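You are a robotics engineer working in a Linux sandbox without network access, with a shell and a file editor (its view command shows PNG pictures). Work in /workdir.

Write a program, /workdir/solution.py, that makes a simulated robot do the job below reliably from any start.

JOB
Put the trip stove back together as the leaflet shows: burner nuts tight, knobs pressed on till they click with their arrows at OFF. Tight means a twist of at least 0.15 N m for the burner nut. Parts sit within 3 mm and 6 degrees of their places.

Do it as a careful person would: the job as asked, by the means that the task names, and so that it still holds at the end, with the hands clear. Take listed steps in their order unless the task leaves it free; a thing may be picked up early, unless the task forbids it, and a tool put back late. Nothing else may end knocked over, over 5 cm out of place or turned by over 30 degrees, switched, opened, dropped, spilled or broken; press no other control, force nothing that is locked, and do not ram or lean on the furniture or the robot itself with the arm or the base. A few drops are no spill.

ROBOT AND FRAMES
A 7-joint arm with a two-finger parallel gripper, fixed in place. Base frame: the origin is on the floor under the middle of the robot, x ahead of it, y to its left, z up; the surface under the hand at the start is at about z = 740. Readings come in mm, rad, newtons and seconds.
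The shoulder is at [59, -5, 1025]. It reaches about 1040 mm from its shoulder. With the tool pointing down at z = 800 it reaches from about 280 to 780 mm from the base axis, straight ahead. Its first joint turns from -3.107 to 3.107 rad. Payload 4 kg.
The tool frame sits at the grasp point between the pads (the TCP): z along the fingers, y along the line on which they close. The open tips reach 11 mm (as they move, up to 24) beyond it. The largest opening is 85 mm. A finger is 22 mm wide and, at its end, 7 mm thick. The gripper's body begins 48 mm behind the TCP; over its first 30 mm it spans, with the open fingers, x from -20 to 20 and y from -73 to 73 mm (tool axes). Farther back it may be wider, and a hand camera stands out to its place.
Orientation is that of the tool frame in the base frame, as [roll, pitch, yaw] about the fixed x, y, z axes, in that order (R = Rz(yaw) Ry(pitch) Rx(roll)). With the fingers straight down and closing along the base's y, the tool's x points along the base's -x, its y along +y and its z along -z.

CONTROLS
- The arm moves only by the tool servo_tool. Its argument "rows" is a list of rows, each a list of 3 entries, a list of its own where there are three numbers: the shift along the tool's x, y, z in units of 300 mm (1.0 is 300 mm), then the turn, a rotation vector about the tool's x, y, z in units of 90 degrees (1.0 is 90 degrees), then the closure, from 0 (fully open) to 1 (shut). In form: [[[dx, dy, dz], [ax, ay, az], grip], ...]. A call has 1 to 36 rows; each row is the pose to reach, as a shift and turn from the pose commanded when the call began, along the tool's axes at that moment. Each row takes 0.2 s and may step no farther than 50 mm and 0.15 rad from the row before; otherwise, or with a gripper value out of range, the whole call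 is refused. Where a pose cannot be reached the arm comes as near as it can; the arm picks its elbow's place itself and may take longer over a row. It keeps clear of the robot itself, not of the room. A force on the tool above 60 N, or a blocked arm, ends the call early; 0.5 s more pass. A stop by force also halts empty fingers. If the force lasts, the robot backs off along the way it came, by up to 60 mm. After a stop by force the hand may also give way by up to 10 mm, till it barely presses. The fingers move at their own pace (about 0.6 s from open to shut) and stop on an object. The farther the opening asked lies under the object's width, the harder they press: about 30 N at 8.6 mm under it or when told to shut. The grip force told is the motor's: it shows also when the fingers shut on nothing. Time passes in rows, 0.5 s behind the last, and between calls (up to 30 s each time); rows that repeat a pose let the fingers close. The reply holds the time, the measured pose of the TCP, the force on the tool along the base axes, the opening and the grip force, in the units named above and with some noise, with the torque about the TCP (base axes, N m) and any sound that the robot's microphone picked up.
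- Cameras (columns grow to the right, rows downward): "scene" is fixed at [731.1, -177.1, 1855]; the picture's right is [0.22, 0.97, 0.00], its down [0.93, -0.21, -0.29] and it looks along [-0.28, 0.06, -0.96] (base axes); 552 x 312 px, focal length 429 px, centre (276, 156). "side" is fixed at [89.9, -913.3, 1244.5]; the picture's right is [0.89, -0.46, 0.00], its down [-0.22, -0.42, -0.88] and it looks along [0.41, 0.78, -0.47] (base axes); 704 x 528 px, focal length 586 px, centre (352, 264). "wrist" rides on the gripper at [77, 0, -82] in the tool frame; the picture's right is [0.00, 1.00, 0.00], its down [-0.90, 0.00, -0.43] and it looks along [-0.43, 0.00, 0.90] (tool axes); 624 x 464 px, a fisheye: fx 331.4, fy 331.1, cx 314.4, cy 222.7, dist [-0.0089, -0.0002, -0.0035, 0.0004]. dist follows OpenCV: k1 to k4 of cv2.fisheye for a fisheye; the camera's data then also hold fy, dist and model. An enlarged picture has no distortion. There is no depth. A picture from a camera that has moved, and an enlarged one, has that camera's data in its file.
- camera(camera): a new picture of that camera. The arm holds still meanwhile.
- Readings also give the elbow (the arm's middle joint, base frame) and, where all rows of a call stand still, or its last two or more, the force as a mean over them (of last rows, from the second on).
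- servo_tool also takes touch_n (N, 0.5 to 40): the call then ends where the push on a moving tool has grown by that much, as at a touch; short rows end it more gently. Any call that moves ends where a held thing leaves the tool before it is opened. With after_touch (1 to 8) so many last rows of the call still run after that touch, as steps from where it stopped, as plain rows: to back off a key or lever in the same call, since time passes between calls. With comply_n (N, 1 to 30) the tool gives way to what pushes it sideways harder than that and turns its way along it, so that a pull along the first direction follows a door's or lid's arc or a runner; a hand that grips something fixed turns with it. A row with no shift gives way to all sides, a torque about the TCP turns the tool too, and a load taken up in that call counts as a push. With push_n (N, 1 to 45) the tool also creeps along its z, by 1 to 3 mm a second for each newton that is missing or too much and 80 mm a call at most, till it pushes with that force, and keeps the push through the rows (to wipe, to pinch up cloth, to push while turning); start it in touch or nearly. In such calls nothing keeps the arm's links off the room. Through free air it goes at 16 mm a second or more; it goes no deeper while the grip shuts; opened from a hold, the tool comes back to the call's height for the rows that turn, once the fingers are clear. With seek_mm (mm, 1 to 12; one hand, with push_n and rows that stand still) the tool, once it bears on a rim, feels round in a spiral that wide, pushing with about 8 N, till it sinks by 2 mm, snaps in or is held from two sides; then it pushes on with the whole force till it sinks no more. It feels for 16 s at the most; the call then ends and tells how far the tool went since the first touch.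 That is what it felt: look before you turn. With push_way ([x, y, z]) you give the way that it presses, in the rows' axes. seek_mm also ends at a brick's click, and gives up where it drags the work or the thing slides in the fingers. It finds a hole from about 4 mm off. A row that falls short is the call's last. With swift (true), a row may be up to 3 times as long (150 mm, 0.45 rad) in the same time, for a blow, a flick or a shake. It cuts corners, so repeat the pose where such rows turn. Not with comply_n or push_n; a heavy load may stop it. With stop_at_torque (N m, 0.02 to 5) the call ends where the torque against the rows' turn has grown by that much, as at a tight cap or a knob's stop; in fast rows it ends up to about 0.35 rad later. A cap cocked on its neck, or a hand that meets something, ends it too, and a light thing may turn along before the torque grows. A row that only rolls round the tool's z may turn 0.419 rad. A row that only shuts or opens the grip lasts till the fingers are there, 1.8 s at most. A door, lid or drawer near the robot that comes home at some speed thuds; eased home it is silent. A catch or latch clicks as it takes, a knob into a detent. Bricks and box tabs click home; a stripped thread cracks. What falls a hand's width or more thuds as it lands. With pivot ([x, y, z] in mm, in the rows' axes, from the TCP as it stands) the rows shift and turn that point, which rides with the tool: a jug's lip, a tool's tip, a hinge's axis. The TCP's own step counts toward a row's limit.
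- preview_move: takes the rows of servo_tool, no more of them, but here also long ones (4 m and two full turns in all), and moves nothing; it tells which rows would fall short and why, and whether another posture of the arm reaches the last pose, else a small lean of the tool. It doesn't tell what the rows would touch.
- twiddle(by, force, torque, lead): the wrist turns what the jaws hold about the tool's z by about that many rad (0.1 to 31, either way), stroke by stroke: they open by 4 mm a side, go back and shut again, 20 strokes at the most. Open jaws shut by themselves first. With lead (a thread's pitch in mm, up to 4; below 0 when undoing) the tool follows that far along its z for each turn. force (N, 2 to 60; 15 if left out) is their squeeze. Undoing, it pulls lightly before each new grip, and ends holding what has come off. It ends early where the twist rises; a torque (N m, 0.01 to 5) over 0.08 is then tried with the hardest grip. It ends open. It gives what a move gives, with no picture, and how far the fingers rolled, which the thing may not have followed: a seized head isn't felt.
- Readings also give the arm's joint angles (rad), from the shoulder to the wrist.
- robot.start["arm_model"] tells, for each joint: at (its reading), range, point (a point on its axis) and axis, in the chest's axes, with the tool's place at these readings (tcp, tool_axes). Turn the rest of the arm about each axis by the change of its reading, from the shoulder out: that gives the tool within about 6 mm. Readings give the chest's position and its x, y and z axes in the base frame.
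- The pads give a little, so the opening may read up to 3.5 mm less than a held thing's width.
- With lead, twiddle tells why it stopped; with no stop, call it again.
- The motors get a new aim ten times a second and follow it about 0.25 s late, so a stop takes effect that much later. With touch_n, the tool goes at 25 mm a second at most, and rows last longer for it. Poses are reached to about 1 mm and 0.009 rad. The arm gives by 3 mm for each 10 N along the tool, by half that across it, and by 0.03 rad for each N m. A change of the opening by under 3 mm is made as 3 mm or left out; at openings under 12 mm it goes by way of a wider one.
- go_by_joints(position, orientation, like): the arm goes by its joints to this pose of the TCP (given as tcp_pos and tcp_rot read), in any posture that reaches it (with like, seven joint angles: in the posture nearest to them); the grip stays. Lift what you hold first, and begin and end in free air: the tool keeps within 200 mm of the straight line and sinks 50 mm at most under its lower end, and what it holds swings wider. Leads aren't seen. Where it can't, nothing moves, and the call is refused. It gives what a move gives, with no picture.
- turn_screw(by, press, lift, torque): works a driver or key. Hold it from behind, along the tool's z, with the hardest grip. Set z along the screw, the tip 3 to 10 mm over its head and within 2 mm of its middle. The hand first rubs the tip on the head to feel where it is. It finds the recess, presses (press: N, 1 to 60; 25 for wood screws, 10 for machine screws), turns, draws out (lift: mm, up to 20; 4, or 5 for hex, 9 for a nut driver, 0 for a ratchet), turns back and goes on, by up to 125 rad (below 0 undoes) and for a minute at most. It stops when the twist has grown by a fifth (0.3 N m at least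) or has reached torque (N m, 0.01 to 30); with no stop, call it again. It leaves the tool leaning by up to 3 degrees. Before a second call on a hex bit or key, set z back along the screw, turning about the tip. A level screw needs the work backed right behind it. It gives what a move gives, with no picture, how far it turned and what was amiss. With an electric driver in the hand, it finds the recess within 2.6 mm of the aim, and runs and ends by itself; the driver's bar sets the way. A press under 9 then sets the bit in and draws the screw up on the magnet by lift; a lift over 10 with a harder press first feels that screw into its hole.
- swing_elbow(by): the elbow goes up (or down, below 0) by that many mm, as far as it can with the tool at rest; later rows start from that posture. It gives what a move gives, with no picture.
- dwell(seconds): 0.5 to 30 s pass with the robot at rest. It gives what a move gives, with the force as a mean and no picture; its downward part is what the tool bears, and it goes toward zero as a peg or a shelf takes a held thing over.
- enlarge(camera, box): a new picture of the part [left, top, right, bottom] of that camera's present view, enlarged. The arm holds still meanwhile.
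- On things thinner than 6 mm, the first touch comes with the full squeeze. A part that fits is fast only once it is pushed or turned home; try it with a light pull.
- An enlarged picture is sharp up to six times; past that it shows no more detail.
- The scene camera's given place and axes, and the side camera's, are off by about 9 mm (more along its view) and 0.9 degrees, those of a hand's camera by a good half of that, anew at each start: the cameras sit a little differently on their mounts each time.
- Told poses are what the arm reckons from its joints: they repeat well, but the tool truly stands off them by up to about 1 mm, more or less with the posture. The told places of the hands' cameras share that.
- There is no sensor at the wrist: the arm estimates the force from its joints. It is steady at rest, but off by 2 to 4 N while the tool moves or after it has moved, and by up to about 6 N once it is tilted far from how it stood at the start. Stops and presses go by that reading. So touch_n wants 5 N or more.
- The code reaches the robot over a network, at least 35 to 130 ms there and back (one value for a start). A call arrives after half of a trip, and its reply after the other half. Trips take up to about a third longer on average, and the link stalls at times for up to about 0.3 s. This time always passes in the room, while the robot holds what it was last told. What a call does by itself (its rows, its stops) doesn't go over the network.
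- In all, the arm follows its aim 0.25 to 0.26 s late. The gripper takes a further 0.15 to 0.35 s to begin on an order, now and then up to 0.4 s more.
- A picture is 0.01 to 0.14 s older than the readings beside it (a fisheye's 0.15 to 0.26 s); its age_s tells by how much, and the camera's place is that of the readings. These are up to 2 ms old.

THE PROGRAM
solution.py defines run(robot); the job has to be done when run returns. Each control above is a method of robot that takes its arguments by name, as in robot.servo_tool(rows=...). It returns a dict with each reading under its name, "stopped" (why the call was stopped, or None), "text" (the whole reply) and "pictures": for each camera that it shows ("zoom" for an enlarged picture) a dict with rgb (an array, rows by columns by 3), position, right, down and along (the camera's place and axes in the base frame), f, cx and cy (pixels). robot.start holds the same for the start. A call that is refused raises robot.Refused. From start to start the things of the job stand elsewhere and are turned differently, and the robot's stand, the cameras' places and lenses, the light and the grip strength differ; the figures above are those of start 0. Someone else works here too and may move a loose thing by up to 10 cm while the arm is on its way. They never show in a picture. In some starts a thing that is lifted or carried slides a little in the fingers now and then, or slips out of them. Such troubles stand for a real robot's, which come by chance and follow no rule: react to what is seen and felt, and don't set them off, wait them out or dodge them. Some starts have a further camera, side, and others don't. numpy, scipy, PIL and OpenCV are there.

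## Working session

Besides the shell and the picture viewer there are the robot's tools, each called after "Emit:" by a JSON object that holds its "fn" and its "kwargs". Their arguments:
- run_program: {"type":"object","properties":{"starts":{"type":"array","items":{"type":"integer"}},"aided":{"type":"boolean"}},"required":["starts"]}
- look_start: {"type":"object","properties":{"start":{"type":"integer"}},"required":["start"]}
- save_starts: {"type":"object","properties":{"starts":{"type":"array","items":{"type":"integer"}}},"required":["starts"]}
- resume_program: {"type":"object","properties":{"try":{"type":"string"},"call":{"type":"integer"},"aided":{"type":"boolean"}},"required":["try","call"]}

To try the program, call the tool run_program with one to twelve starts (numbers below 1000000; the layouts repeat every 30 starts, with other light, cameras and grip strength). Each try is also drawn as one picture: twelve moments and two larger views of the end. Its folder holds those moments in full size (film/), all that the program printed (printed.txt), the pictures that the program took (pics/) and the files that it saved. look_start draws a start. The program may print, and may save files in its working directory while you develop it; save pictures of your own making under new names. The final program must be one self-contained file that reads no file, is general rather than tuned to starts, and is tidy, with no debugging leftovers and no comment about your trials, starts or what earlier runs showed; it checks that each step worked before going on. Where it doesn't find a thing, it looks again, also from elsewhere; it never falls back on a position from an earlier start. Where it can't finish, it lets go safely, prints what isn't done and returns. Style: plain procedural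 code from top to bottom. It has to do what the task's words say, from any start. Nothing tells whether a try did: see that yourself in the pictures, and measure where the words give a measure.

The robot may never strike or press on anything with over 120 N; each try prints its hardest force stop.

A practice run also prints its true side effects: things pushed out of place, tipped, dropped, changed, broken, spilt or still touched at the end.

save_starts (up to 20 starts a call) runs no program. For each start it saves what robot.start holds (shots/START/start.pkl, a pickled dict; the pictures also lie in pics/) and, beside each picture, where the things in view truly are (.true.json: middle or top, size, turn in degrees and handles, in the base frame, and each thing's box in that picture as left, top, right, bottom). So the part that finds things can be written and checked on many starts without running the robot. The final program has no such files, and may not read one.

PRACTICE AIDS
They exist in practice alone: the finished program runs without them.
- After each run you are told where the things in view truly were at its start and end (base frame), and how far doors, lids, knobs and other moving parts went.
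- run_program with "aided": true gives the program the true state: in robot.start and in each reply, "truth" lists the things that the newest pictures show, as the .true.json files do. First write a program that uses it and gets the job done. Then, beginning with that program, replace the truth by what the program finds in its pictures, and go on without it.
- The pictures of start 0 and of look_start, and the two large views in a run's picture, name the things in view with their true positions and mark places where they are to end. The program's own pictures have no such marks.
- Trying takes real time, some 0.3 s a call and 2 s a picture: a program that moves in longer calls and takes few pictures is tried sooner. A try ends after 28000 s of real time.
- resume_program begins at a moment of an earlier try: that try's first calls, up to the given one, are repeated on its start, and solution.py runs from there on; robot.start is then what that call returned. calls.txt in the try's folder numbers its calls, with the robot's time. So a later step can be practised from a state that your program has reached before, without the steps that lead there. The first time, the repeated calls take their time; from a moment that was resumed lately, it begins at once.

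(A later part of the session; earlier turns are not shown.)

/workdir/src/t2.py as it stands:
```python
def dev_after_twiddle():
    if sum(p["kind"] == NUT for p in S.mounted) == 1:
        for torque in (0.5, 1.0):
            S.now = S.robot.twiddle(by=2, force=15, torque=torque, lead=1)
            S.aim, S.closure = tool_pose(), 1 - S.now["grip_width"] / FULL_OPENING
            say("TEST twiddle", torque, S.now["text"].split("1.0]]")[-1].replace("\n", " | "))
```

Emit:
{"fn": "run_program", "kwargs": {"starts": [13], "aided": true}}

```text
start 13: the program ran to its end; ended at 155 s after 87 calls; force stops 0; side effects: none; picture: runs/015_start13/film.png
truly, at the start (base frame, mm): trip stove middle [436.0, 32.0, 792.0], turned -92.0 degrees; drip pan middle [248.0, 363.0, 748.0], turned 45.0 degrees; brass flame ring middle [241.0, 489.0, 744.0], turned -161.0 degrees; copper simmer ring middle [468.0, 504.0, 744.0], turned -174.0 degrees; copper simmer ring middle [601.0, 473.0, 744.0], turned -67.0 degrees; black burner plate middle [239.0, 44.0, 744.0], turned -106.0 degrees; brass flame ring middle [339.0, 597.0, 744.0], turned -134.0 degrees; black burner plate middle [245.0, -85.0, 744.0], turned -36.0 degrees; drip pan middle [434.0, 401.0, 748.0], turned 178.0 degrees; iron grate bar middle [310.0, -232.0, 779.0], turned -90.0 degrees; iron grate bar middle [310.0, -274.0, 779.0], turned -90.0 degrees; green windscreen middle [471.0, -300.0, 802.0], turned -90.0 degrees; green windscreen middle [425.0, -300.0, 802.0], turned -90.0 degrees; iron grate bar middle [310.0, -316.0, 779.0], turned -90.0 degrees; iron grate bar middle [310.0, -358.0, 779.0], turned -90.0 degrees; green windscreen middle [551.0, -300.0, 802.0], turned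 -90.0 degrees
truly, at the end (base frame, mm): trip stove middle [436.0, 32.0, 792.0], turned -92.0 degrees; drip pan middle [447.0, -56.0, 803.0], turned 44.0 degrees; brass flame ring middle [447.0, -56.0, 815.0], turned -162.0 degrees; copper simmer ring middle [468.0, 504.0, 744.0], turned -174.0 degrees; copper simmer ring middle [601.0, 473.0, 744.0], turned -67.0 degrees; black burner plate middle [239.0, 44.0, 744.0], turned -106.0 degrees; brass flame ring middle [339.0, 597.0, 744.0], turned -134.0 degrees; black burner plate middle [245.0, -85.0, 744.0], turned -36.0 degrees; drip pan middle [434.0, 401.0, 748.0], turned 178.0 degrees; iron grate bar middle [456.0, 179.0, 826.0], turned -92.0 degrees; iron grate bar middle [310.0, -274.0, 779.0], turned -90.0 degrees; green windscreen middle [471.0, -300.0, 802.0], turned -90.0 degrees; green windscreen middle [425.0, -300.0, 802.0], turned -90.0 degrees; iron grate bar middle [310.0, -316.0, 779.0], turned -90.0 degrees; iron grate bar middle [310.0, -358.0, 779.0], turned -90.0 degrees; green windscreen middle [551.0, -300.0, 802.0], turned -90.0 degrees
```

```bash
cd /workdir && cat runs/015_start13/say.txt; cat src/0*.py src/dev.py src/t2.py > solution.py
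```

```text
[  27.8] stove [436.46  39.31 794.69] -92.14409008398425 [ 3.45 -3.96  3.15] [-0.43 -0.33 -0.03]
[  57.0] found {'drip pan': 2, 'brass ring': 2, 'copper ring': 2, 'burner plate': 2, 'burner nut': 2, 'knob': 2, 'grate bar': 4, 'windscreen': 4}
[  66.4] grasp drip pan short -0.0  lean -0.00 open 48
[  68.2] shut 31.2 27.0 [0.3, 0.6, 0.1]
[  73.0] stove ok True
[  73.0] in hand drip pan [ 0.01 -0.25 -0.  ] 0.78 [-1.    0.61 -1.35] 0.9 0.86 
[  80.6] insert drip pan (0, 0) gap 0.0 [0.48 0.27] [0.5, -0.2, 0.2] 31.2 stopped in row 18: t
[  83.7] seated drip pan [-1.39  0.95 -2.6 ] [-1.42  1.47  0.  ] 0.86
[  83.7] NOT SEATED drip pan
[  94.1] grasp brass ring short -0.8  lean -0.00 open 69.5
[  95.9] shut 53.2 27.1 [0.4, 0.2, -0.5]
[ 103.5] stove ok True
[ 103.5] in hand brass ring [ 0.15 -0.29 -0.  ] 0.94 [ 0.19 -0.29  0.03] -0.2 0.94 
[ 108.4] insert brass ring (0, 0) gap -0.1 [-0.18  0.37] [1.7, 0.1, 1.8] 53.2 stopped in row 13: t
[ 111.5] seated brass ring [0.26 0.26 0.08] [-0.15 -0.1   0.  ] 0.97
[ 119.5] grasp grate bar short 0.4  lean -0.00 open 26
[ 120.9] shut 9.9 27.1 [-0.2, -1.4, 1.1]
[ 129.4] stove ok True
[ 133.6] insert grate bar (0, 0) gap 9.3 [-0.13  0.  ] [1.6, 0.4, 0.9] 9.9 stopped in row 12: t
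[ 140.7] stood [ 0.47  0.   65.31] [ 1.02  0.   74.6 ] 9.9
[ 146.9] insert grate bar (0, 0) gap -0.1 [0.57 0.74] [0.2, -1.1, 6.3] 9.9 
[ 150.8] seated grate bar [-0.01  0.47  0.  ] [0.   0.   0.19] 0.93
```

Emit:
{"fn": "run_program", "kwargs": {"starts": [13,1,3,4,6,7,8,9,10,11], "aided": true}}

```text
start 13: the program ran to its end; ended at 1199 s after 624 calls; force stops 0; side effects: none; picture: runs/016_start13/film.png
truly, at the start (base frame, mm): trip stove middle [436.0, 32.0, 792.0], turned -92.0 degrees; drip pan middle [248.0, 363.0, 748.0], turned 45.0 degrees; brass flame ring middle [241.0, 489.0, 744.0], turned -161.0 degrees; copper simmer ring middle [468.0, 504.0, 744.0], turned -174.0 degrees; copper simmer ring middle [601.0, 473.0, 744.0], turned -67.0 degrees; black burner plate middle [239.0, 44.0, 744.0], turned -106.0 degrees; brass flame ring middle [339.0, 597.0, 744.0], turned -134.0 degrees; black burner plate middle [245.0, -85.0, 744.0], turned -36.0 degrees; drip pan middle [434.0, 401.0, 748.0], turned 178.0 degrees; iron grate bar middle [310.0, -232.0, 779.0], turned -90.0 degrees; iron grate bar middle [310.0, -274.0, 779.0], turned -90.0 degrees; green windscreen middle [471.0, -300.0, 802.0], turned -90.0 degrees; green windscreen middle [425.0, -300.0, 802.0], turned -90.0 degrees; iron grate bar middle [310.0, -316.0, 779.0], turned -90.0 degrees; iron grate bar middle [310.0, -358.0, 779.0], turned -90.0 degrees; green windscreen middle [551.0, -300.0, 802.0], turned -90.0 degrees
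truly, at the end (base frame, mm): trip stove middle [436.0, 32.0, 792.0], turned -92.0 degrees; drip pan middle [447.0, -56.0, 803.0], turned 44.0 degrees; brass flame ring middle [447.0, -56.0, 815.0], turned -162.0 degrees; copper simmer ring middle [448.0, -56.0, 823.0], turned -171.0 degrees; copper simmer ring middle [455.0, 134.0, 823.0], turned -49.0 degrees; black burner plate middle [447.0, -55.0, 831.0], turned -105.0 degrees; brass flame ring middle [455.0, 134.0, 815.0], turned -130.0 degrees; black burner plate middle [454.0, 133.0, 831.0], turned -14.0 degrees; drip pan middle [455.0, 134.0, 803.0], turned 178.0 degrees; iron grate bar middle [456.0, 179.0, 826.0], turned -92.0 degrees; iron grate bar middle [310.0, -274.0, 779.0], turned -90.0 degrees; green windscreen middle [471.0, -300.0, 802.0], turned -90.0 degrees; green windscreen middle [454.0, 238.0, 849.0], turned -2.0 degrees; iron grate bar middle [450.0, -11.0, 826.0], turned -92.0 degrees; iron grate bar middle [446.0, -101.0, 826.0], turned -92.0 degrees; green windscreen middle [551.0, -300.0, 802.0], turned -90.0 degrees
Not done: a windscreen could not be mounted
Not done: a windscreen could not be mounted
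Not done: a windscreen could not be mounted

start 1: the program ran to its end; ended at 1512 s after 672 calls; force stops 0; side effects: none; picture: runs/016_start1/film.png
truly, at the start (base frame, mm): trip stove middle [502.0, -15.0, 792.0], turned -93.0 degrees; drip pan middle [327.0, 287.0, 748.0], turned -95.0 degrees; brass flame ring middle [311.0, 435.0, 744.0], turned 24.0 degrees; copper simmer ring middle [492.0, 436.0, 744.0], turned 48.0 degrees; copper simmer ring middle [386.0, 434.0, 744.0], turned 91.0 degrees; black burner plate middle [287.0, -155.0, 744.0], turned -139.0 degrees; brass flame ring middle [683.0, 276.0, 744.0], turned 133.0 degrees; black burner plate middle [280.0, -23.0, 744.0], turned 61.0 degrees; drip pan middle [468.0, 319.0, 748.0], turned -87.0 degrees; iron grate bar middle [360.0, -282.0, 779.0], turned -90.0 degrees; iron grate bar middle [360.0, -324.0, 779.0], turned -90.0 degrees; green windscreen middle [521.0, -350.0, 802.0], turned -90.0 degrees; green windscreen middle [475.0, -350.0, 802.0], turned -90.0 degrees; iron grate bar middle [360.0, -366.0, 779.0], turned -90.0 degrees; iron grate bar middle [360.0, -408.0, 779.0], turned -90.0 degrees; green windscreen middle [601.0, -350.0, 802.0], turned -90.0 degrees
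truly, at the end (base frame, mm): trip stove middle [502.0, -15.0, 792.0], turned -93.0 degrees; drip pan middle [512.0, -102.0, 803.0], turned -96.0 degrees; brass flame ring middle [512.0, -102.0, 815.0], turned 16.0 degrees; copper simmer ring middle [522.0, 87.0, 823.0], turned 45.0 degrees; copper simmer ring middle [511.0, -102.0, 823.0], turned 81.0 degrees; black burner plate middle [522.0, 87.0, 831.0], turned -139.0 degrees; brass flame ring middle [522.0, 87.0, 815.0], turned 86.0 degrees; black burner plate middle [511.0, -102.0, 831.0], turned 47.0 degrees; drip pan middle [523.0, 88.0, 803.0], turned -87.0 degrees; iron grate bar middle [525.0, 132.0, 826.0], turned -94.0 degrees; iron grate bar middle [521.0, 42.0, 826.0], turned -93.0 degrees; green windscreen middle [521.0, -350.0, 802.0], turned -90.0 degrees; green windscreen middle [524.0, 193.0, 849.0], turned -3.0 degrees; iron grate bar middle [514.0, -57.0, 826.0], turned -94.0 degrees; iron grate bar middle [509.0, -147.0, 826.0], turned -93.0 degrees; green windscreen middle [601.0, -350.0, 802.0], turned -90.0 degrees
Not done: a windscreen could not be mounted
Not done: a windscreen could not be mounted
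Not done: a windscreen could not be mounted

start 3: the program ran to its end; ended at 1195 s after 648 calls; force stops 0; side effects: none; picture: runs/016_start3/film.png
truly, at the start (base frame, mm): trip stove middle [524.0, -98.0, 792.0], turned -94.0 degrees; drip pan middle [336.0, 218.0, 748.0], turned -85.0 degrees; brass flame ring middle [321.0, 381.0, 744.0], turned -125.0 degrees; copper simmer ring middle [493.0, 436.0, 744.0], turned -141.0 degrees; copper simmer ring middle [640.0, 297.0, 744.0], turned 149.0 degrees; black burner plate middle [322.0, -295.0, 744.0], turned -135.0 degrees; brass flame ring middle [727.0, 208.0, 744.0], turned -161.0 degrees; black burner plate middle [317.0, -143.0, 744.0], turned -96.0 degrees; drip pan middle [473.0, 199.0, 748.0], turned -87.0 degrees; iron grate bar middle [360.0, -382.0, 779.0], turned -90.0 degrees; iron grate bar middle [360.0, -424.0, 779.0], turned -90.0 degrees; green windscreen middle [521.0, -450.0, 802.0], turned -90.0 degrees; green windscreen middle [475.0, -450.0, 802.0], turned -90.0 degrees; iron grate bar middle [360.0, -466.0, 779.0], turned -90.0 degrees; iron grate bar middle [360.0, -508.0, 779.0], turned -90.0 degrees; green windscreen middle [601.0, -450.0, 802.0], turned -90.0 degrees
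truly, at the end (base frame, mm): trip stove middle [524.0, -98.0, 792.0], turned -93.0 degrees; drip pan middle [533.0, -186.0, 803.0], turned -85.0 degrees; brass flame ring middle [534.0, -186.0, 815.0], turned -95.0 degrees; copper simmer ring middle [533.0, -185.0, 823.0], turned -64.0 degrees; copper simmer ring middle [545.0, 4.0, 823.0], turned -144.0 degrees; black burner plate middle [546.0, 4.0, 831.0], turned -112.0 degrees; brass flame ring middle [545.0, 4.0, 815.0], turned -54.0 degrees; black burner plate middle [533.0, -185.0, 831.0], turned -9.0 degrees; drip pan middle [546.0, 4.0, 803.0], turned -100.0 degrees; iron grate bar middle [548.0, 49.0, 826.0], turned -93.0 degrees; iron grate bar middle [543.0, -41.0, 826.0], turned -93.0 degrees; green windscreen middle [521.0, -450.0, 802.0], turned -90.0 degrees; green windscreen middle [558.0, 189.0, 742.0], turned -4.0 degrees; iron grate bar middle [537.0, -141.0, 826.0], turned -93.0 degrees; iron grate bar middle [531.0, -231.0, 826.0], turned -93.0 degrees; green windscreen middle [601.0, -450.0, 802.0], turned -90.0 degrees
Not done: a windscreen could not be mounted
Not done: a windscreen could not be mounted
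Not done: a windscreen could not be mounted

start 4: the program ran to its end; ended at 1236 s after 650 calls; force stops 0; side effects: none; picture: runs/016_start4/film.png
truly, at the start (base frame, mm): trip stove middle [483.0, -152.0, 792.0], turned -92.0 degrees; drip pan middle [261.0, 205.0, 748.0], turned -2.0 degrees; brass flame ring middle [629.0, 249.0, 744.0], turned -131.0 degrees; copper simmer ring middle [239.0, 388.0, 744.0], turned -77.0 degrees; copper simmer ring middle [597.0, 158.0, 744.0], turned -17.0 degrees; black burner plate middle [289.0, -114.0, 744.0], turned -161.0 degrees; brass flame ring middle [332.0, 349.0, 744.0], turned 4.0 degrees; black burner plate middle [248.0, -339.0, 744.0], turned 62.0 degrees; drip pan middle [403.0, 169.0, 748.0], turned -111.0 degrees; iron grate bar middle [310.0, -432.0, 779.0], turned -90.0 degrees; iron grate bar middle [310.0, -474.0, 779.0], turned -90.0 degrees; green windscreen middle [471.0, -500.0, 802.0], turned -90.0 degrees; green windscreen middle [425.0, -500.0, 802.0], turned -90.0 degrees; iron grate bar middle [310.0, -516.0, 779.0], turned -90.0 degrees; iron grate bar middle [310.0, -558.0, 779.0], turned -90.0 degrees; green windscreen middle [551.0, -500.0, 802.0], turned -90.0 degrees
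truly, at the end (base frame, mm): trip stove middle [483.0, -152.0, 792.0], turned -92.0 degrees; drip pan middle [496.0, -239.0, 803.0], turned -2.0 degrees; brass flame ring middle [501.0, -49.0, 815.0], turned -103.0 degrees; copper simmer ring middle [495.0, -239.0, 823.0], turned -78.0 degrees; black burner plate middle [494.0, -239.0, 831.0], turned -162.0 degrees; brass flame ring middle [495.0, -239.0, 815.0], turned 4.0 degrees; black burner plate middle [500.0, -50.0, 830.0], turned 171.0 degrees; drip pan middle [501.0, -49.0, 803.0], turned -103.0 degrees; iron grate bar middle [502.0, -4.0, 826.0], turned -91.0 degrees; iron grate bar middle [499.0, -94.0, 826.0], turned -91.0 degrees; green windscreen middle [471.0, -500.0, 802.0], turned -90.0 degrees; green windscreen middle [499.0, 56.0, 849.0], turned -2.0 degrees; iron grate bar middle [496.0, -194.0, 826.0], turned -92.0 degrees; iron grate bar middle [493.0, -284.0, 826.0], turned -92.0 degrees; green windscreen middle [551.0, -500.0, 802.0], turned -90.0 degrees; green windscreen middle [507.0, -501.0, 802.0], turned -90.0 degrees
Not done: a windscreen could not be mounted
Not done: a windscreen could not be mounted
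Not done: a windscreen could not be mounted

start 6: the program ran to its end; ended at 1162 s after 657 calls; force stops 0; side effects: none; picture: runs/016_start6/film.png
truly, at the start (base frame, mm): trip stove middle [527.0, -65.0, 792.0], turned -91.0 degrees; drip pan middle [330.0, 260.0, 748.0], turned -103.0 degrees; brass flame ring middle [627.0, 424.0, 744.0], turned -106.0 degrees; copper simmer ring middle [476.0, 365.0, 744.0], turned 101.0 degrees; copper simmer ring middle [633.0, 223.0, 744.0], turned -172.0 degrees; black burner plate middle [341.0, -48.0, 744.0], turned -81.0 degrees; brass flame ring middle [348.0, 376.0, 744.0], turned 106.0 degrees; black burner plate middle [317.0, -215.0, 744.0], turned 72.0 degrees; drip pan middle [473.0, 249.0, 748.0], turned -90.0 degrees; iron grate bar middle [360.0, -332.0, 779.0], turned -90.0 degrees; iron grate bar middle [360.0, -374.0, 779.0], turned -90.0 degrees; green windscreen middle [521.0, -400.0, 802.0], turned -90.0 degrees; green windscreen middle [475.0, -400.0, 802.0], turned -90.0 degrees; iron grate bar middle [360.0, -416.0, 779.0], turned -90.0 degrees; iron grate bar middle [360.0, -458.0, 779.0], turned -90.0 degrees; green windscreen middle [601.0, -400.0, 802.0], turned -90.0 degrees
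truly, at the end (base frame, mm): trip stove middle [527.0, -65.0, 792.0], turned -91.0 degrees; drip pan middle [540.0, -153.0, 803.0], turned -106.0 degrees; brass flame ring middle [544.0, 37.0, 815.0], turned -108.0 degrees; copper simmer ring middle [539.0, -153.0, 823.0], turned 101.0 degrees; black burner plate middle [540.0, -153.0, 831.0], turned -79.0 degrees; brass flame ring middle [540.0, -152.0, 815.0], turned 104.0 degrees; black burner plate middle [544.0, 37.0, 831.0], turned 73.0 degrees; drip pan middle [544.0, 38.0, 803.0], turned -91.0 degrees; iron grate bar middle [545.0, 82.0, 826.0], turned -91.0 degrees; iron grate bar middle [543.0, -7.0, 826.0], turned -91.0 degrees; green windscreen middle [521.0, -400.0, 802.0], turned -90.0 degrees; green windscreen middle [541.0, 143.0, 849.0], turned -1.0 degrees; iron grate bar middle [541.0, -107.0, 826.0], turned -91.0 degrees; iron grate bar middle [539.0, -198.0, 826.0], turned -91.0 degrees; green windscreen middle [601.0, -400.0, 802.0], turned -90.0 degrees; green windscreen middle [557.0, -401.0, 802.0], turned -90.0 degrees
Not done: a windscreen could not be mounted
Not done: a windscreen could not be mounted
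Not done: a windscreen could not be mounted

start 7: the program ran to its end; ended at 1222 s after 653 calls; force stops 0; side effects: none; picture: runs/016_start7/film.png
truly, at the start (base frame, mm): trip stove middle [492.0, -18.0, 792.0], turned -89.0 degrees; drip pan middle [356.0, 280.0, 748.0], turned -83.0 degrees; brass flame ring middle [384.0, 543.0, 744.0], turned 87.0 degrees; copper simmer ring middle [325.0, 439.0, 744.0], turned -138.0 degrees; copper simmer ring middle [503.0, 451.0, 744.0], turned 74.0 degrees; black burner plate middle [297.0, -12.0, 744.0], turned -32.0 degrees; brass flame ring middle [628.0, 472.0, 744.0], turned -58.0 degrees; black burner plate middle [309.0, -167.0, 744.0], turned 74.0 degrees; drip pan middle [485.0, 337.0, 748.0], turned -1.0 degrees; iron grate bar middle [360.0, -282.0, 779.0], turned -90.0 degrees; iron grate bar middle [360.0, -324.0, 779.0], turned -90.0 degrees; green windscreen middle [521.0, -350.0, 802.0], turned -90.0 degrees; green windscreen middle [475.0, -350.0, 802.0], turned -90.0 degrees; iron grate bar middle [360.0, -366.0, 779.0], turned -90.0 degrees; iron grate bar middle [360.0, -408.0, 779.0], turned -90.0 degrees; green windscreen middle [601.0, -350.0, 802.0], turned -90.0 degrees
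truly, at the end (base frame, mm): trip stove middle [492.0, -18.0, 792.0], turned -89.0 degrees; drip pan middle [509.0, -105.0, 803.0], turned -84.0 degrees; brass flame ring middle [509.0, -105.0, 815.0], turned 90.0 degrees; copper simmer ring middle [509.0, -105.0, 823.0], turned -121.0 degrees; copper simmer ring middle [506.0, 85.0, 823.0], turned 94.0 degrees; black burner plate middle [509.0, -105.0, 831.0], turned -10.0 degrees; brass flame ring middle [506.0, 85.0, 815.0], turned -86.0 degrees; black burner plate middle [505.0, 85.0, 831.0], turned 105.0 degrees; drip pan middle [505.0, 85.0, 803.0], turned -2.0 degrees; iron grate bar middle [505.0, 130.0, 826.0], turned -90.0 degrees; iron grate bar middle [507.0, 40.0, 826.0], turned -89.0 degrees; green windscreen middle [521.0, -350.0, 802.0], turned -90.0 degrees; green windscreen middle [500.0, 191.0, 849.0], turned -179.0 degrees; iron grate bar middle [508.0, -60.0, 826.0], turned -89.0 degrees; iron grate bar middle [509.0, -150.0, 826.0], turned -89.0 degrees; green windscreen middle [601.0, -350.0, 802.0], turned -90.0 degrees
Not done: a windscreen could not be mounted
Not done: a windscreen could not be mounted
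Not done: a windscreen could not be mounted

start 8: the program ran to its end; ended at 1168 s after 646 calls; force stops 0; side effects: none; picture: runs/016_start8/film.png
truly, at the start (base frame, mm): trip stove middle [505.0, -106.0, 792.0], turned -94.0 degrees; drip pan middle [306.0, 198.0, 748.0], turned -90.0 degrees; brass flame ring middle [305.0, 341.0, 744.0], turned -117.0 degrees; copper simmer ring middle [626.0, 372.0, 744.0], turned -76.0 degrees; copper simmer ring middle [505.0, 463.0, 744.0], turned -98.0 degrees; black burner plate middle [294.0, -35.0, 744.0], turned -91.0 degrees; brass flame ring middle [478.0, 347.0, 744.0], turned -41.0 degrees; black burner plate middle [277.0, -257.0, 744.0], turned -173.0 degrees; drip pan middle [435.0, 215.0, 748.0], turned -88.0 degrees; iron grate bar middle [360.0, -382.0, 779.0], turned -90.0 degrees; iron grate bar middle [360.0, -424.0, 779.0], turned -90.0 degrees; green windscreen middle [521.0, -450.0, 802.0], turned -90.0 degrees; green windscreen middle [475.0, -450.0, 802.0], turned -90.0 degrees; iron grate bar middle [360.0, -466.0, 779.0], turned -90.0 degrees; iron grate bar middle [360.0, -508.0, 779.0], turned -90.0 degrees; green windscreen middle [601.0, -450.0, 802.0], turned -90.0 degrees
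truly, at the end (base frame, mm): trip stove middle [505.0, -106.0, 792.0], turned -94.0 degrees; drip pan middle [514.0, -194.0, 803.0], turned -90.0 degrees; brass flame ring middle [514.0, -194.0, 815.0], turned -117.0 degrees; copper simmer ring middle [526.0, -4.0, 823.0], turned -78.0 degrees; copper simmer ring middle [514.0, -193.0, 823.0], turned -97.0 degrees; black burner plate middle [514.0, -194.0, 831.0], turned -87.0 degrees; brass flame ring middle [526.0, -4.0, 815.0], turned -42.0 degrees; black burner plate middle [526.0, -4.0, 831.0], turned -172.0 degrees; drip pan middle [527.0, -4.0, 803.0], turned -88.0 degrees; iron grate bar middle [530.0, 41.0, 826.0], turned -94.0 degrees; iron grate bar middle [524.0, -49.0, 826.0], turned -94.0 degrees; green windscreen middle [521.0, -450.0, 802.0], turned -90.0 degrees; green windscreen middle [529.0, 101.0, 849.0], turned -4.0 degrees; iron grate bar middle [517.0, -149.0, 826.0], turned -94.0 degrees; iron grate bar middle [511.0, -238.0, 826.0], turned -94.0 degrees; green windscreen middle [601.0, -450.0, 802.0], turned -90.0 degrees
Not done: a windscreen could not be mounted
Not done: a windscreen could not be mounted
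Not done: a windscreen could not be mounted

start 9: the program ran to its end; ended at 1164 s after 650 calls; force stops 0; side effects: none; picture: runs/016_start9/film.png
truly, at the start (base frame, mm): trip stove middle [482.0, -91.0, 792.0], turned -93.0 degrees; drip pan middle [271.0, 248.0, 748.0], turned -86.0 degrees; brass flame ring middle [390.0, 324.0, 744.0], turned -14.0 degrees; copper simmer ring middle [490.0, 429.0, 744.0], turned -27.0 degrees; copper simmer ring middle [513.0, 358.0, 744.0], turned -23.0 degrees; black burner plate middle [263.0, -287.0, 744.0], turned 40.0 degrees; brass flame ring middle [392.0, 408.0, 744.0], turned -23.0 degrees; black burner plate middle [250.0, -116.0, 744.0], turned -15.0 degrees; drip pan middle [413.0, 218.0, 748.0], turned -90.0 degrees; iron grate bar middle [310.0, -382.0, 779.0], turned -90.0 degrees; iron grate bar middle [310.0, -424.0, 779.0], turned -90.0 degrees; green windscreen middle [471.0, -450.0, 802.0], turned -90.0 degrees; green windscreen middle [425.0, -450.0, 802.0], turned -90.0 degrees; iron grate bar middle [310.0, -466.0, 779.0], turned -90.0 degrees; iron grate bar middle [310.0, -508.0, 779.0], turned -90.0 degrees; green windscreen middle [551.0, -450.0, 802.0], turned -90.0 degrees
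truly, at the end (base frame, mm): trip stove middle [482.0, -91.0, 792.0], turned -93.0 degrees; drip pan middle [492.0, -179.0, 803.0], turned -86.0 degrees; brass flame ring middle [492.0, -179.0, 815.0], turned 19.0 degrees; copper simmer ring middle [501.0, 11.0, 823.0], turned 79.0 degrees; copper simmer ring middle [492.0, -179.0, 823.0], turned -13.0 degrees; black burner plate middle [502.0, 11.0, 831.0], turned 147.0 degrees; brass flame ring middle [502.0, 10.0, 815.0], turned -152.0 degrees; black burner plate middle [492.0, -179.0, 831.0], turned -15.0 degrees; drip pan middle [501.0, 11.0, 803.0], turned -90.0 degrees; iron grate bar middle [504.0, 56.0, 826.0], turned -93.0 degrees; iron grate bar middle [500.0, -34.0, 826.0], turned -93.0 degrees; green windscreen middle [471.0, -450.0, 802.0], turned -90.0 degrees; green windscreen middle [501.0, 116.0, 849.0], turned -3.0 degrees; iron grate bar middle [494.0, -134.0, 826.0], turned -93.0 degrees; iron grate bar middle [491.0, -224.0, 826.0], turned -93.0 degrees; green windscreen middle [551.0, -450.0, 802.0], turned -90.0 degrees
Not done: a windscreen could not be mounted
Not done: a windscreen could not be mounted
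Not done: a windscreen could not be mounted

start 10: the program ran to its end; ended at 1066 s after 611 calls; force stops 0; side effects: none; picture: runs/016_start10/film.png
truly, at the start (base frame, mm): trip stove middle [354.0, 446.0, 792.0], turned -44.0 degrees; drip pan middle [1.0, 508.0, 748.0], turned -43.0 degrees; brass flame ring middle [-136.0, 658.0, 744.0], turned 97.0 degrees; copper simmer ring middle [32.0, 689.0, 744.0], turned -138.0 degrees; copper simmer ring middle [237.0, 740.0, 744.0], turned 27.0 degrees; black burner plate middle [219.0, 282.0, 744.0], turned -155.0 degrees; brass flame ring middle [-27.0, 643.0, 744.0], turned -45.0 degrees; black burner plate middle [287.0, 209.0, 744.0], turned -5.0 degrees; drip pan middle [99.0, 624.0, 748.0], turned -42.0 degrees; iron grate bar middle [454.0, 126.0, 779.0], turned -45.0 degrees; iron grate bar middle [484.0, 96.0, 779.0], turned -45.0 degrees; green windscreen middle [616.0, 192.0, 802.0], turned -45.0 degrees; green windscreen middle [583.0, 159.0, 802.0], turned -45.0 degrees; iron grate bar middle [513.0, 67.0, 779.0], turned -45.0 degrees; iron grate bar middle [543.0, 37.0, 779.0], turned -45.0 degrees; green windscreen middle [672.0, 248.0, 802.0], turned -45.0 degrees
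truly, at the end (base frame, mm): trip stove middle [354.0, 446.0, 792.0], turned -44.0 degrees; drip pan middle [428.0, 397.0, 803.0], turned -44.0 degrees; brass flame ring middle [290.0, 528.0, 815.0], turned 112.0 degrees; copper simmer ring middle [427.0, 396.0, 823.0], turned 27.0 degrees; black burner plate middle [427.0, 396.0, 831.0], turned 18.0 degrees; brass flame ring middle [427.0, 397.0, 815.0], turned -3.0 degrees; black burner plate middle [290.0, 528.0, 831.0], turned 95.0 degrees; drip pan middle [290.0, 527.0, 803.0], turned -42.0 degrees; iron grate bar middle [258.0, 558.0, 826.0], turned -44.0 degrees; iron grate bar middle [323.0, 497.0, 826.0], turned -44.0 degrees; green windscreen middle [617.0, 193.0, 802.0], turned -45.0 degrees; green windscreen middle [210.0, 598.0, 849.0], turned -133.0 degrees; iron grate bar middle [395.0, 428.0, 826.0], turned -44.0 degrees; iron grate bar middle [460.0, 365.0, 826.0], turned -44.0 degrees; green windscreen middle [492.0, 318.0, 849.0], turned -134.0 degrees; green windscreen middle [642.0, 218.0, 802.0], turned -45.0 degrees
Not done: a windscreen could not be mounted
Not done: a windscreen could not be mounted

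start 11: the program ran to its end; ended at 1208 s after 639 calls; force stops 0; side effects: none; picture: runs/016_start11/film.png
truly, at the start (base frame, mm): trip stove middle [492.0, -147.0, 792.0], turned -87.0 degrees; drip pan middle [321.0, 185.0, 748.0], turned -72.0 degrees; brass flame ring middle [395.0, 349.0, 744.0], turned -120.0 degrees; copper simmer ring middle [605.0, 359.0, 744.0], turned -123.0 degrees; copper simmer ring middle [300.0, 378.0, 744.0], turned -48.0 degrees; black burner plate middle [306.0, -133.0, 744.0], turned -92.0 degrees; brass flame ring middle [477.0, 253.0, 744.0], turned 7.0 degrees; black burner plate middle [281.0, -355.0, 744.0], turned 171.0 degrees; drip pan middle [466.0, 155.0, 748.0], turned -90.0 degrees; iron grate bar middle [360.0, -432.0, 779.0], turned -90.0 degrees; iron grate bar middle [360.0, -474.0, 779.0], turned -90.0 degrees; green windscreen middle [521.0, -500.0, 802.0], turned -90.0 degrees; green windscreen middle [475.0, -500.0, 802.0], turned -90.0 degrees; iron grate bar middle [360.0, -516.0, 779.0], turned -90.0 degrees; iron grate bar middle [360.0, -558.0, 779.0], turned -90.0 degrees; green windscreen middle [601.0, -500.0, 802.0], turned -90.0 degrees
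truly, at the end (base frame, mm): trip stove middle [492.0, -148.0, 792.0], turned -87.0 degrees; drip pan middle [511.0, -234.0, 803.0], turned -73.0 degrees; brass flame ring middle [511.0, -233.0, 815.0], turned -84.0 degrees; copper simmer ring middle [502.0, -44.0, 823.0], turned 59.0 degrees; copper simmer ring middle [511.0, -233.0, 823.0], turned 6.0 degrees; black burner plate middle [511.0, -234.0, 831.0], turned -37.0 degrees; brass flame ring middle [502.0, -44.0, 815.0], turned -121.0 degrees; black burner plate middle [502.0, -44.0, 831.0], turned -70.0 degrees; drip pan middle [503.0, -44.0, 803.0], turned -91.0 degrees; iron grate bar middle [500.0, 1.0, 826.0], turned -88.0 degrees; iron grate bar middle [504.0, -89.0, 826.0], turned -88.0 degrees; green windscreen middle [521.0, -500.0, 802.0], turned -90.0 degrees; green windscreen middle [493.0, 60.0, 849.0], turned -177.0 degrees; iron grate bar middle [509.0, -189.0, 826.0], turned -87.0 degrees; iron grate bar middle [513.0, -279.0, 826.0], turned -87.0 degrees; green windscreen middle [601.0, -500.0, 802.0], turned -90.0 degrees
Not done: a windscreen could not be mounted
Not done: a windscreen could not be mounted
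Not done: a windscreen could not be mounted
```

```bash
cd /workdir; cut -c1-260 runs/016_start6/say.txt | sed -n '40,140p'
```

```text
[ 211.9] seated copper ring [-0.89  0.17 -0.34] [-0.07  0.6  -0.  ] 0.90
[ 218.1] grasp burner plate short 0.2  lean -0.00 open 73.4
[ 219.8] shut 56.8 40.1 [-1.4, -0.1, 0.7]
[ 223.3] stove ok True
[ 223.3] in hand burner plate [0.7 0.4 0. ] 0.85 [0.71 0.39 0.  ] -0.7 0.81 
[ 227.1] insert burner plate (0, 0) gap 2.5 [ 0.3  -0.35] [-0.6, 0.4, 1.2] 56.4 stopped in row 9: th
[ 230.0] seated burner plate [-0.36  0.2  -0.42] [-0.69 -0.59  0.  ] 0.75
[ 236.5] grasp burner plate short -0.0  lean -0.00 open 73.4
[ 238.4] shut 57.2 40.9 [-0.8, -0.5, 0.3]
[ 242.9] stove ok True
[ 242.9] in hand burner plate [ 0.71  0.12 -0.  ] 0.85 [1.35 0.13 1.08] -1.9 0.82 
[ 249.1] insert burner plate (0, 0) gap -0.3 [-0.18 -0.5 ] [0.3, 0.5, 2.2] 57.2 stopped in row 9: th
[ 252.0] seated burner plate [-0.05 -0.04 -0.14] [0.19 0.44 0.  ] 0.88
[ 258.3] grasp burner nut short -0.2  lean -0.00 open 39.5
[ 259.7] shut 24.0 40.5 [-0.6, 0.2, 0.2]
[ 263.5] stove ok True
[ 263.5] in hand burner nut [-0.35  0.13  0.  ] 0.99 [-1.03  0.1  -0.92] 0.1 0.99 
[ 268.4] insert burner nut (0, 0) gap 5.9 [-0.19  0.18] [0.3, 0.1, 2.0] 23.6 stopped in row 8: th
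[ 276.3] seek gap 5.7 [-0.69  0.18]  | stopped in row 4: it sank and bears again, or is held from two sides; the commanded pose is now the measured one
[ 283.4] nut grip 23.2 [-1.7, -1.0, 2.0] [0.09, -0.05, 0.09] [-0.892, 0.951, -1.133, 1.543, 0.895, 1.236, 1.604]
[ 287.7] stroke 4.60 4.6 [540.5, -152.2, 865.6] [-0.6, -1.1, 1.0] [0.1, -0.02, -0.04] 
[ 297.8] nut grip 23.6 [-0.8, -0.9, 2.6] [0.18, 0.18, 0.12] [-0.876, 0.922, -1.079, 1.545, 0.85, 1.203, 1.634]
[ 302.0] stroke 4.61 9.2 [539.9, -152.4, 865.2] [-1.9, -2.9, 0.8] [0.0, 0.03, 0.15] 
[ 310.3] nut grip 24.0 [-0.2, -0.3, 0.9] [0.13, -0.16, 0.19] [-0.922, 1.023, -1.246, 1.541, 0.988, 1.312, 1.543]
[ 314.5] stroke 4.60 13.8 [540.4, -152.2, 863.9] [-1.7, -0.3, -0.7] [0.11, -0.19, 0.08] 
[ 322.9] nut grip 24.0 [2.2, -0.3, 0.9] [0.14, 0.19, -0.01] [-0.916, 1.009, -1.222, 1.541, 0.969, 1.293, 1.557]
[ 329.0] stroke 4.60 18.4 [540.2, -152.2, 863.3] [-1.4, -1.8, -0.2] [0.23, -0.2, 0.03] 
[ 336.3] nut grip 23.6 [-0.4, -0.3, 1.4] [0.04, 0.07, 0.04] [-0.922, 1.025, -1.248, 1.546, 0.997, 1.309, 1.538]
[ 340.5] stroke 4.60 23.0 [540.1, -152.3, 862.2] [-0.7, -1.0, 2.1] [0.27, -0.23, 0.0] 
[ 348.3] nut grip 23.6 [-0.1, -1.1, 1.1] [0.12, 0.07, 0.15] [-0.92, 1.009, -1.225, 1.55, 0.977, 1.288, 1.552]
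[ 352.8] stroke 4.60 27.6 [540.3, -152.4, 862.5] [-0.7, -0.5, 1.3] [0.17, -0.07, 0.13] 
[ 361.6] nut grip 23.6 [0.8, -0.2, 1.1] [0.12, 0.13, 0.05] [-0.923, 1.028, -1.248, 1.545, 0.995, 1.309, 1.539]
[ 365.9] stroke 4.60 32.2 [540.2, -152.1, 861.0] [-1.5, -1.3, 1.8] [0.23, 0.08, 0.06] 
[ 373.6] nut grip 24.0 [1.0, 0.6, 0.6] [-0.04, 0.06, 0.0] [-0.923, 1.028, -1.25, 1.548, 1.0, 1.307, 1.536]
[ 379.7] stroke 4.59 36.8 [540.4, -152.0, 860.6] [1.1, 0.4, 0.2] [0.26, -0.1, 0.11] 
[ 388.7] nut grip 23.6 [-0.1, -0.1, 1.1] [0.12, 0.02, 0.04] [-0.92, 1.03, -1.246, 1.546, 1.002, 1.309, 1.534]
[ 392.1] stroke 2.03 38.8 [540.5, -152.3, 860.4] [0.8, 0.6, 1.1] [0.03, 0.13, -0.05] stopped in row 7: the torque grew by the amount asked; the commanded p
[ 403.9] twiddle [540.5, -152.5, 860.4] [0.11, -0.02, -0.06] [-0.272, 0.649, 0.063, 1.569, -0.049, 0.929, -0.023]  | fingers rolled: 0.017 | strokes: 2 | stopped: the twist at the wrist rose to the torque asked for
[ 407.0] seated burner nut [-0.26  0.11 -0.71] [ 0.05 -0.25  0.  ] 0.95
[ 415.0] grasp burner nut short -0.2  lean -0.00 open 39.5
[ 416.4] shut 23.6 41.0 [0.0, -0.9, 1.1]
[ 419.7] stove ok True
[ 419.7] in hand burner nut [-0.31  0.16  0.  ] 0.90 [-1.24  0.1  -1.22] 0.2 0.92 
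[ 424.5] insert burner nut (0, 0) gap 6.1 [-0.17  0.18] [-0.1, -1.9, 2.8] 23.6 stopped in row 7: th
[ 441.7] seek gap 5.2 [-1.17 -0.12] 
[ 450.3] nut grip 23.6 [0.0, 0.4, 0.3] [0.1, -0.07, 0.05] [-0.553, 0.963, -1.208, 1.613, 0.946, 1.248, 1.539]
[ 454.5] stroke 4.60 4.6 [544.3, 38.0, 865.1] [1.6, 0.5, 0.5] [0.36, 0.05, 0.15] 
[ 464.5] nut grip 24.0 [0.2, 1.0, 1.4] [-0.18, 0.04, 0.08] [-0.553, 0.965, -1.208, 1.613, 0.949, 1.251, 1.534]
[ 468.7] stroke 4.60 9.2 [544.1, 38.0, 864.4] [-1.0, -1.3, 2.0] [0.3, 0.07, 0.08] 
[ 476.2] nut grip 24.0 [1.0, -0.2, 1.8] [0.12, -0.01, 0.0] [-0.532, 0.92, -1.129, 1.613, 0.883, 1.197, 1.587]
[ 482.3] stroke 4.60 13.8 [543.9, 38.1, 863.6] [-1.3, 3.7, 1.9] [-0.03, -0.14, 0.04] 
[ 491.7] nut grip 23.6 [-0.7, -1.9, 1.1] [0.25, 0.08, 0.09] [-0.56, 0.99, -1.237, 1.611, 0.972, 1.272, 1.52]
[ 495.9] stroke 4.60 18.4 [543.9, 38.2, 862.9] [-0.8, 0.3, 2.4] [-0.01, -0.11, 0.11] 
[ 505.7] nut grip 23.6 [-0.9, -2.0, 1.1] [0.01, 0.23, 0.14] [-0.529, 0.925, -1.129, 1.614, 0.888, 1.197, 1.581]
[ 510.0] stroke 4.60 23.0 [543.7, 37.6, 861.3] [-0.3, -2.0, -0.2] [0.14, -0.03, 0.07] 
[ 519.9] nut grip 23.6 [0.9, 0.6, 1.7] [0.17, -0.1, 0.16] [-0.564, 1.011, -1.265, 1.613, 0.997, 1.293, 1.504]
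[ 524.1] stroke 4.60 27.6 [543.7, 37.5, 861.3] [0.0, -2.1, 1.0] [0.16, 0.03, 0.08] 
[ 531.6] nut grip 24.0 [0.5, 0.7, 1.7] [-0.16, -0.01, 0.01] [-0.536, 0.944, -1.155, 1.611, 0.911, 1.218, 1.564]
[ 537.6] stroke 4.60 32.2 [544.0, 37.9, 860.8] [1.7, 2.3, 1.1] [-0.03, 0.02, 0.12] 
[ 547.5] nut grip 23.6 [-0.4, 0.5, 0.9] [0.01, 0.03, 0.07] [-0.543, 0.962, -1.187, 1.616, 0.942, 1.236, 1.539]
[ 551.8] stroke 4.60 36.8 [543.8, 37.6, 859.9] [0.3, -1.3, 1.4] [0.15, 0.1, 0.09] 
[ 559.4] nut grip 23.2 [0.8, 1.0, 1.2] [-0.08, 0.14, 0.07] [-0.541, 0.948, -1.162, 1.62, 0.923, 1.211, 1.552]
[ 561.5] stroke 1.48 38.3 [543.5, 37.3, 859.8] [0.1, 0.7, 2.2] [-0.21, 0.05, 0.0] stopped in row 5: the torque grew by the amount asked; the commanded p
[ 576.1] twiddle [543.9, 38.0, 860.2] [-0.01, 0.0, 0.01] [-0.08, 0.63, -0.243, 1.639, 0.18, 0.894, 1.005]  | fingers rolled: 0.646 | strokes: 2 | stopped: the twist at the wrist rose to the torque asked for
[ 587.1] TEST twiddle 0.5  | fingers rolled: 2.007 | strokes: 2
[ 596.6] TEST twiddle 1.0  | fingers rolled: 2.007 | strokes: 2
[ 603.1] seated burner nut [-0.05  0.32 -0.77] [ 0.12 -0.23  0.  ] 0.98
[ 603.1] NOT SEATED burner nut
[ 615.9] grasp knob short -0.5  lean -0.00 open 49.6
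[ 617.8] shut 34.0 41.3 [-0.6, 0.0, 0.6]
[ 623.8] stove ok True
[ 623.8] in hand knob [ 0.75  0.15 -0.  ] 0.73 [-0.54  0.1  -1.78] 1.0 0.81 
[ 630.8] insert knob (0, 0) gap 2.1 [0.09 0.  ] [0.4, 0.3, 0.6] 34.0 stopped in row 12: t
[ 639.6] rib 10.0 [-0.16  0.24  0.32] [0.1, -0.7, 0.6]
[ 641.4] press 12 [0.64 0.24 0.02] [-1.7, 0.1, 11.7] []
[ 641.4] HEARD servo_tool : snap
[ 643.2] press 24 [ 0.14  0.14 -0.98] [-5.4, 1.6, 24.5] [': snap']
[ 645.0] press 34 [ 0.14  0.04 -0.98] [-8.0, 2.6, 35.6] []
[ 648.2] seated knob [-0.28  0.12 -0.26] [-0.17  1.1   0.19] 0.92
[ 659.3] grasp knob short -1.1  lean -0.00 open 49.6
[ 661.0] shut 34.0 40.5 [-0.2, 0.1, 1.6]
[ 664.7] stove ok True
[ 664.7] in hand knob [-0.08  0.1  -0.  ] 0.71 [0.29 0.16 0.1 ] -3.0 0.81 
[ 670.0] insert knob (0, 0) gap 1.6 [ 0.05 -0.28] [-1.4, -0.1, 1.7] 34.0 stopped in row 12: t
[ 675.6] rib 10.0 [-0.05  0.37 -0.28] [0.7, 0.7, 2.5]
[ 677.4] press 12 [ 0.35  0.37 -0.48] [-0.8, 0.3, 11.9] []
[ 677.4] HEARD servo_tool : snap
[ 679.2] press 24 [-0.15  0.17 -1.68] [-3.8, -0.4, 24.4] [': snap']
[ 681.0] press 34 [-0.25  0.17 -1.68] [-6.1, -0.6, 33.6] []
[ 684.1] seated knob [-0.46  0.08 -0.29] [-0.18  1.21  0.08] 0.89
[ 694.8] grasp grate bar short -0.5  lean -0.00 open 26
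[ 696.2] shut 10.0 40.6 [-1.2, 1.5, 4.3]
[ 704.7] stove ok True
[ 708.5] insert grate bar (0, 0) gap -0.2 [ 0.18 -0.02] [-1.4, 1.6, 4.5] 9.6 
[ 712.3] seated grate bar [0.24 0.2  0.  ] [0.   0.   0.17] 0.94
[ 723.9] grasp grate bar short -0.3  lean -0.00 open 26
[ 725.3] shut 9.6 41.1 [0.5, 1.5, 2.3]
[ 733.4] stove ok True
[ 739.8] insert grate bar (0, 0) gap -0.3 [0.06 0.31] [-1.8, 0.9, 7.2] 9.6 
[ 743.6] seated grate bar [0.15 0.38 0.  ] [0.   0.   0.22] 0.95
[ 754.7] grasp grate bar short -0.9  lean -0.00 open 26
```

```bash
cd /workdir && cut -c1-200 runs/016_start6/say.txt | sed -n '141,200p'; for r in runs/016*; do echo $r; grep -h -A1 "twiddle" $r/say.txt | grep twiddle | sed 's/\[ *[0-9.]*\] //; s/\[.*\]//' | cut -c1-150; done
```

```text
[ 755.9] shut 9.6 41.2 [1.2, -0.9, 1.3]
[ 761.9] stove ok True
[ 768.3] insert grate bar (0, 0) gap 0.3 [0.22 0.28] [-3.0, -0.2, 8.6] 9.6 
[ 771.7] seated grate bar [0.32 0.33 0.  ] [0.   0.   0.08] 0.94
[ 782.1] grasp grate bar short 0.5  lean -0.00 open 26
[ 783.3] shut 10.0 40.9 [0.7, -0.4, 0.7]
[ 789.4] stove ok True
[ 795.8] insert grate bar (0, 0) gap -0.4 [-0.21  0.26] [-1.5, 0.8, 6.5] 9.6 
[ 799.3] seated grate bar [0.15 0.26 0.  ] [0.   0.   0.42] 0.96
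[ 809.7] grasp windscreen short -1.1  lean -0.00 open 19.5
[ 810.9] shut 3.2 36.7 [2.5, -1.3, 2.1]
[ 821.3] stove ok True
[ 829.3] insert windscreen (0, 0) gap -0.6 [ 0.24 -0.  ] [0.6, -1.0, 7.1] 2.8 
[ 833.4] seated windscreen [-0.72 -0.12  0.  ] [0.   0.   0.33] 0.69
[ 846.9] grasp windscreen short 3.6  lean -0.00 open 12.5
[ 861.0] grasp windscreen short 4.1  lean -0.00 open 12.5
[ 875.6] grasp windscreen short 4.2 stopped in row 11: the force on the tool changed by as much as was asked; the commanded pose now lies on the row's line, as far along as the tool got lean -0.00 ope
[ 889.7] grasp windscreen short 3.8  lean -0.00 open 12.5
[ 902.0] grasp windscreen short 3.9 stopped in row 12: the force on the tool changed by as much as was asked; the commanded pose now lies on the row's line, as far along as the tool got lean -0.00 ope
[ 916.1] grasp windscreen short 3.9  lean -0.00 open 12.5
[ 928.4] grasp windscreen short 4.0 stopped in row 11: the force on the tool changed by as much as was asked; the commanded pose now lies on the row's line, as far along as the tool got lean -0.00 ope
[ 941.0] grasp windscreen short 4.6  lean -0.00 open 12.5
[ 955.5] grasp windscreen short 4.9 stopped in row 12: the force on the tool changed by as much as was asked; the commanded pose now lies on the row's line, as far along as the tool got lean -0.00 ope
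[ 967.8] grasp windscreen short 5.5 stopped in row 12: the force on the tool changed by as much as was asked; the commanded pose now lies on the row's line, as far along as the tool got lean -0.00 ope
[ 982.2] grasp windscreen short 5.1 stopped in row 11: the force on the tool changed by as much as was asked; the commanded pose now lies on the row's line, as far along as the tool got lean -0.00 ope
[ 996.8] grasp windscreen short 5.5 stopped in row 12: the force on the tool changed by as much as was asked; the commanded pose now lies on the row's line, as far along as the tool got lean -0.00 ope
[1011.2] grasp windscreen short 5.6 stopped in row 11: the force on the tool changed by as much as was asked; the commanded pose now lies on the row's line, as far along as the tool got lean -0.00 ope
[1025.7] grasp windscreen short 5.0 stopped in row 11: the force on the tool changed by as much as was asked; the commanded pose now lies on the row's line, as far along as the tool got lean -0.00 ope
[1038.1] grasp windscreen short 5.4 stopped in row 12: the force on the tool changed by as much as was asked; the commanded pose now lies on the row's line, as far along as the tool got lean -0.00 ope
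[1052.5] grasp windscreen short 5.7 stopped in row 11: the force on the tool changed by as much as was asked; the commanded pose now lies on the row's line, as far along as the tool got lean -0.00 ope
[1061.0] grasp windscreen short 5.5 stopped in row 12: the force on the tool changed by as much as was asked; the commanded pose now lies on the row's line, as far along as the tool got lean -0.00 ope
[1075.6] grasp windscreen short 5.4 stopped in row 12: the force on the tool changed by as much as was asked; the commanded pose now lies on the row's line, as far along as the tool got lean -0.00 ope
[1088.4] grasp windscreen short 4.9 stopped in row 11: the force on the tool changed by as much as was asked; the commanded pose now lies on the row's line, as far along as the tool got lean -0.00 ope
[1102.9] grasp windscreen short 5.5 stopped in row 12: the force on the tool changed by as much as was asked; the commanded pose now lies on the row's line, as far along as the tool got lean -0.00 ope
[1115.8] grasp windscreen short 5.0 stopped in row 11: the force on the tool changed by as much as was asked; the commanded pose now lies on the row's line, as far along as the tool got lean -0.00 ope
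[1130.0] grasp windscreen short 4.8  lean -0.00 open 12.5
[1142.1] grasp windscreen short 5.4 stopped in row 11: the force on the tool changed by as much as was asked; the commanded pose now lies on the row's line, as far along as the tool got lean -0.00 ope
[1156.2] grasp windscreen short 5.4  lean -0.00 open 12.5
runs/016_start1
twiddle   | fingers rolled: 7.994 | strokes: 6
twiddle   | fingers rolled: 5.061 | strokes: 6
twiddle   | fingers rolled: 6.231 | strokes: 9
twiddle   | fingers rolled: 5.899 | strokes: 8
twiddle   | fingers rolled: 6.894 | strokes: 8
twiddle   | fingers rolled: 0.82 | strokes: 2 | stopped: the twist at the wrist rose to the torque asked for
TEST twiddle 0.5  | fingers rolled: 2.007 | strokes: 2
TEST twiddle 1.0  | fingers rolled: 2.007 | strokes: 3
runs/016_start10
twiddle   | fingers rolled: 0.035 | strokes: 2 | stopped: the twist at the wrist rose to the torque asked for
twiddle   | fingers rolled: 0.017 | strokes: 2 | stopped: the twist at the wrist rose to the torque asked for
TEST twiddle 0.5  | fingers rolled: 2.007 | strokes: 2
TEST twiddle 1.0  | fingers rolled: 2.007 | strokes: 2
runs/016_start11
twiddle   | fingers rolled: 7.295 | strokes: 5 | stopped: it turns too hard, or the strokes slip, at about 0.27 N m
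twiddle   | fingers rolled: 5.236 | strokes: 4 | stopped: the twist at the wrist rose to the torque asked for
TEST twiddle 0.5  | fingers rolled: 2.007 | strokes: 2
TEST twiddle 1.0  | fingers rolled: 2.007 | strokes: 2
runs/016_start13
twiddle   | fingers rolled: 7.994 | strokes: 3
twiddle   | fingers rolled: 1.71 | strokes: 3 | stopped: it turns too hard, or the strokes slip, at about 0.27 N m
twiddle   | fingers rolled: 3.368 | strokes: 3 | stopped: the twist at the wrist rose to the torque asked for
TEST twiddle 0.5  | fingers rolled: 2.007 | strokes: 3
TEST twiddle 1.0  | fingers rolled: 2.007 | strokes: 3
runs/016_start3
twiddle   | fingers rolled: 0.017 | strokes: 2 | stopped: the twist at the wrist rose to the torque asked for
twiddle   | fingers rolled: 4.363 | strokes: 4 | stopped: the twist at the wrist rose to the torque asked for
TEST twiddle 0.5  | fingers rolled: 2.007 | strokes: 2
TEST twiddle 1.0  | fingers rolled: 2.007 | strokes: 2
runs/016_start4
twiddle   | fingers rolled: 5.794 | strokes: 4 | stopped: the twist at the wrist rose to the torque asked for
twiddle   | fingers rolled: 3.875 | strokes: 5 | stopped: the twist at the wrist rose to the torque asked for
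TEST twiddle 0.5  | fingers rolled: 2.007 | strokes: 2
TEST twiddle 1.0  | fingers rolled: 2.007 | strokes: 2
runs/016_start6
twiddle   | fingers rolled: 0.017 | strokes: 2 | stopped: the twist at the wrist rose to the torque asked for
twiddle   | fingers rolled: 0.646 | strokes: 2 | stopped: the twist at the wrist rose to the torque asked for
TEST twiddle 0.5  | fingers rolled: 2.007 | strokes: 2
TEST twiddle 1.0  | fingers rolled: 2.007 | strokes: 2
runs/016_start7
twiddle   | fingers rolled: 1.972 | strokes: 4 | stopped: the twist at the wrist rose to the torque asked for
twiddle   | fingers rolled: 0.017 | strokes: 2 | stopped: the twist at the wrist rose to the torque asked for
TEST twiddle 0.5  | fingers rolled: 1.257 | strokes: 2 | stopped: the twist at the wrist rose to the torque asked for
TEST twiddle 1.0  | fingers rolled: 2.007 | strokes: 2
runs/016_start8
twiddle   | fingers rolled: 0.646 | strokes: 2 | stopped: the twist at the wrist rose to the torque asked for
twiddle   | fingers rolled: 0.035 | strokes: 2 | stopped: the twist at the wrist rose to the torque asked for
TEST twiddle 0.5  | fingers rolled: 2.007 | strokes: 2
TEST twiddle 1.0  | fingers rolled: 2.007 | strokes: 2
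runs/016_start9
twiddle   | fingers rolled: 0.471 | strokes: 2 | stopped: the twist at the wrist rose to the torque asked for
twiddle   | fingers rolled: 0.035 | strokes: 2 | stopped: the twist at the wrist rose to the torque asked for
TEST twiddle 0.5  | fingers rolled: 2.007 | strokes: 2
TEST twiddle 1.0  | fingers rolled: 2.007 | strokes: 3
```

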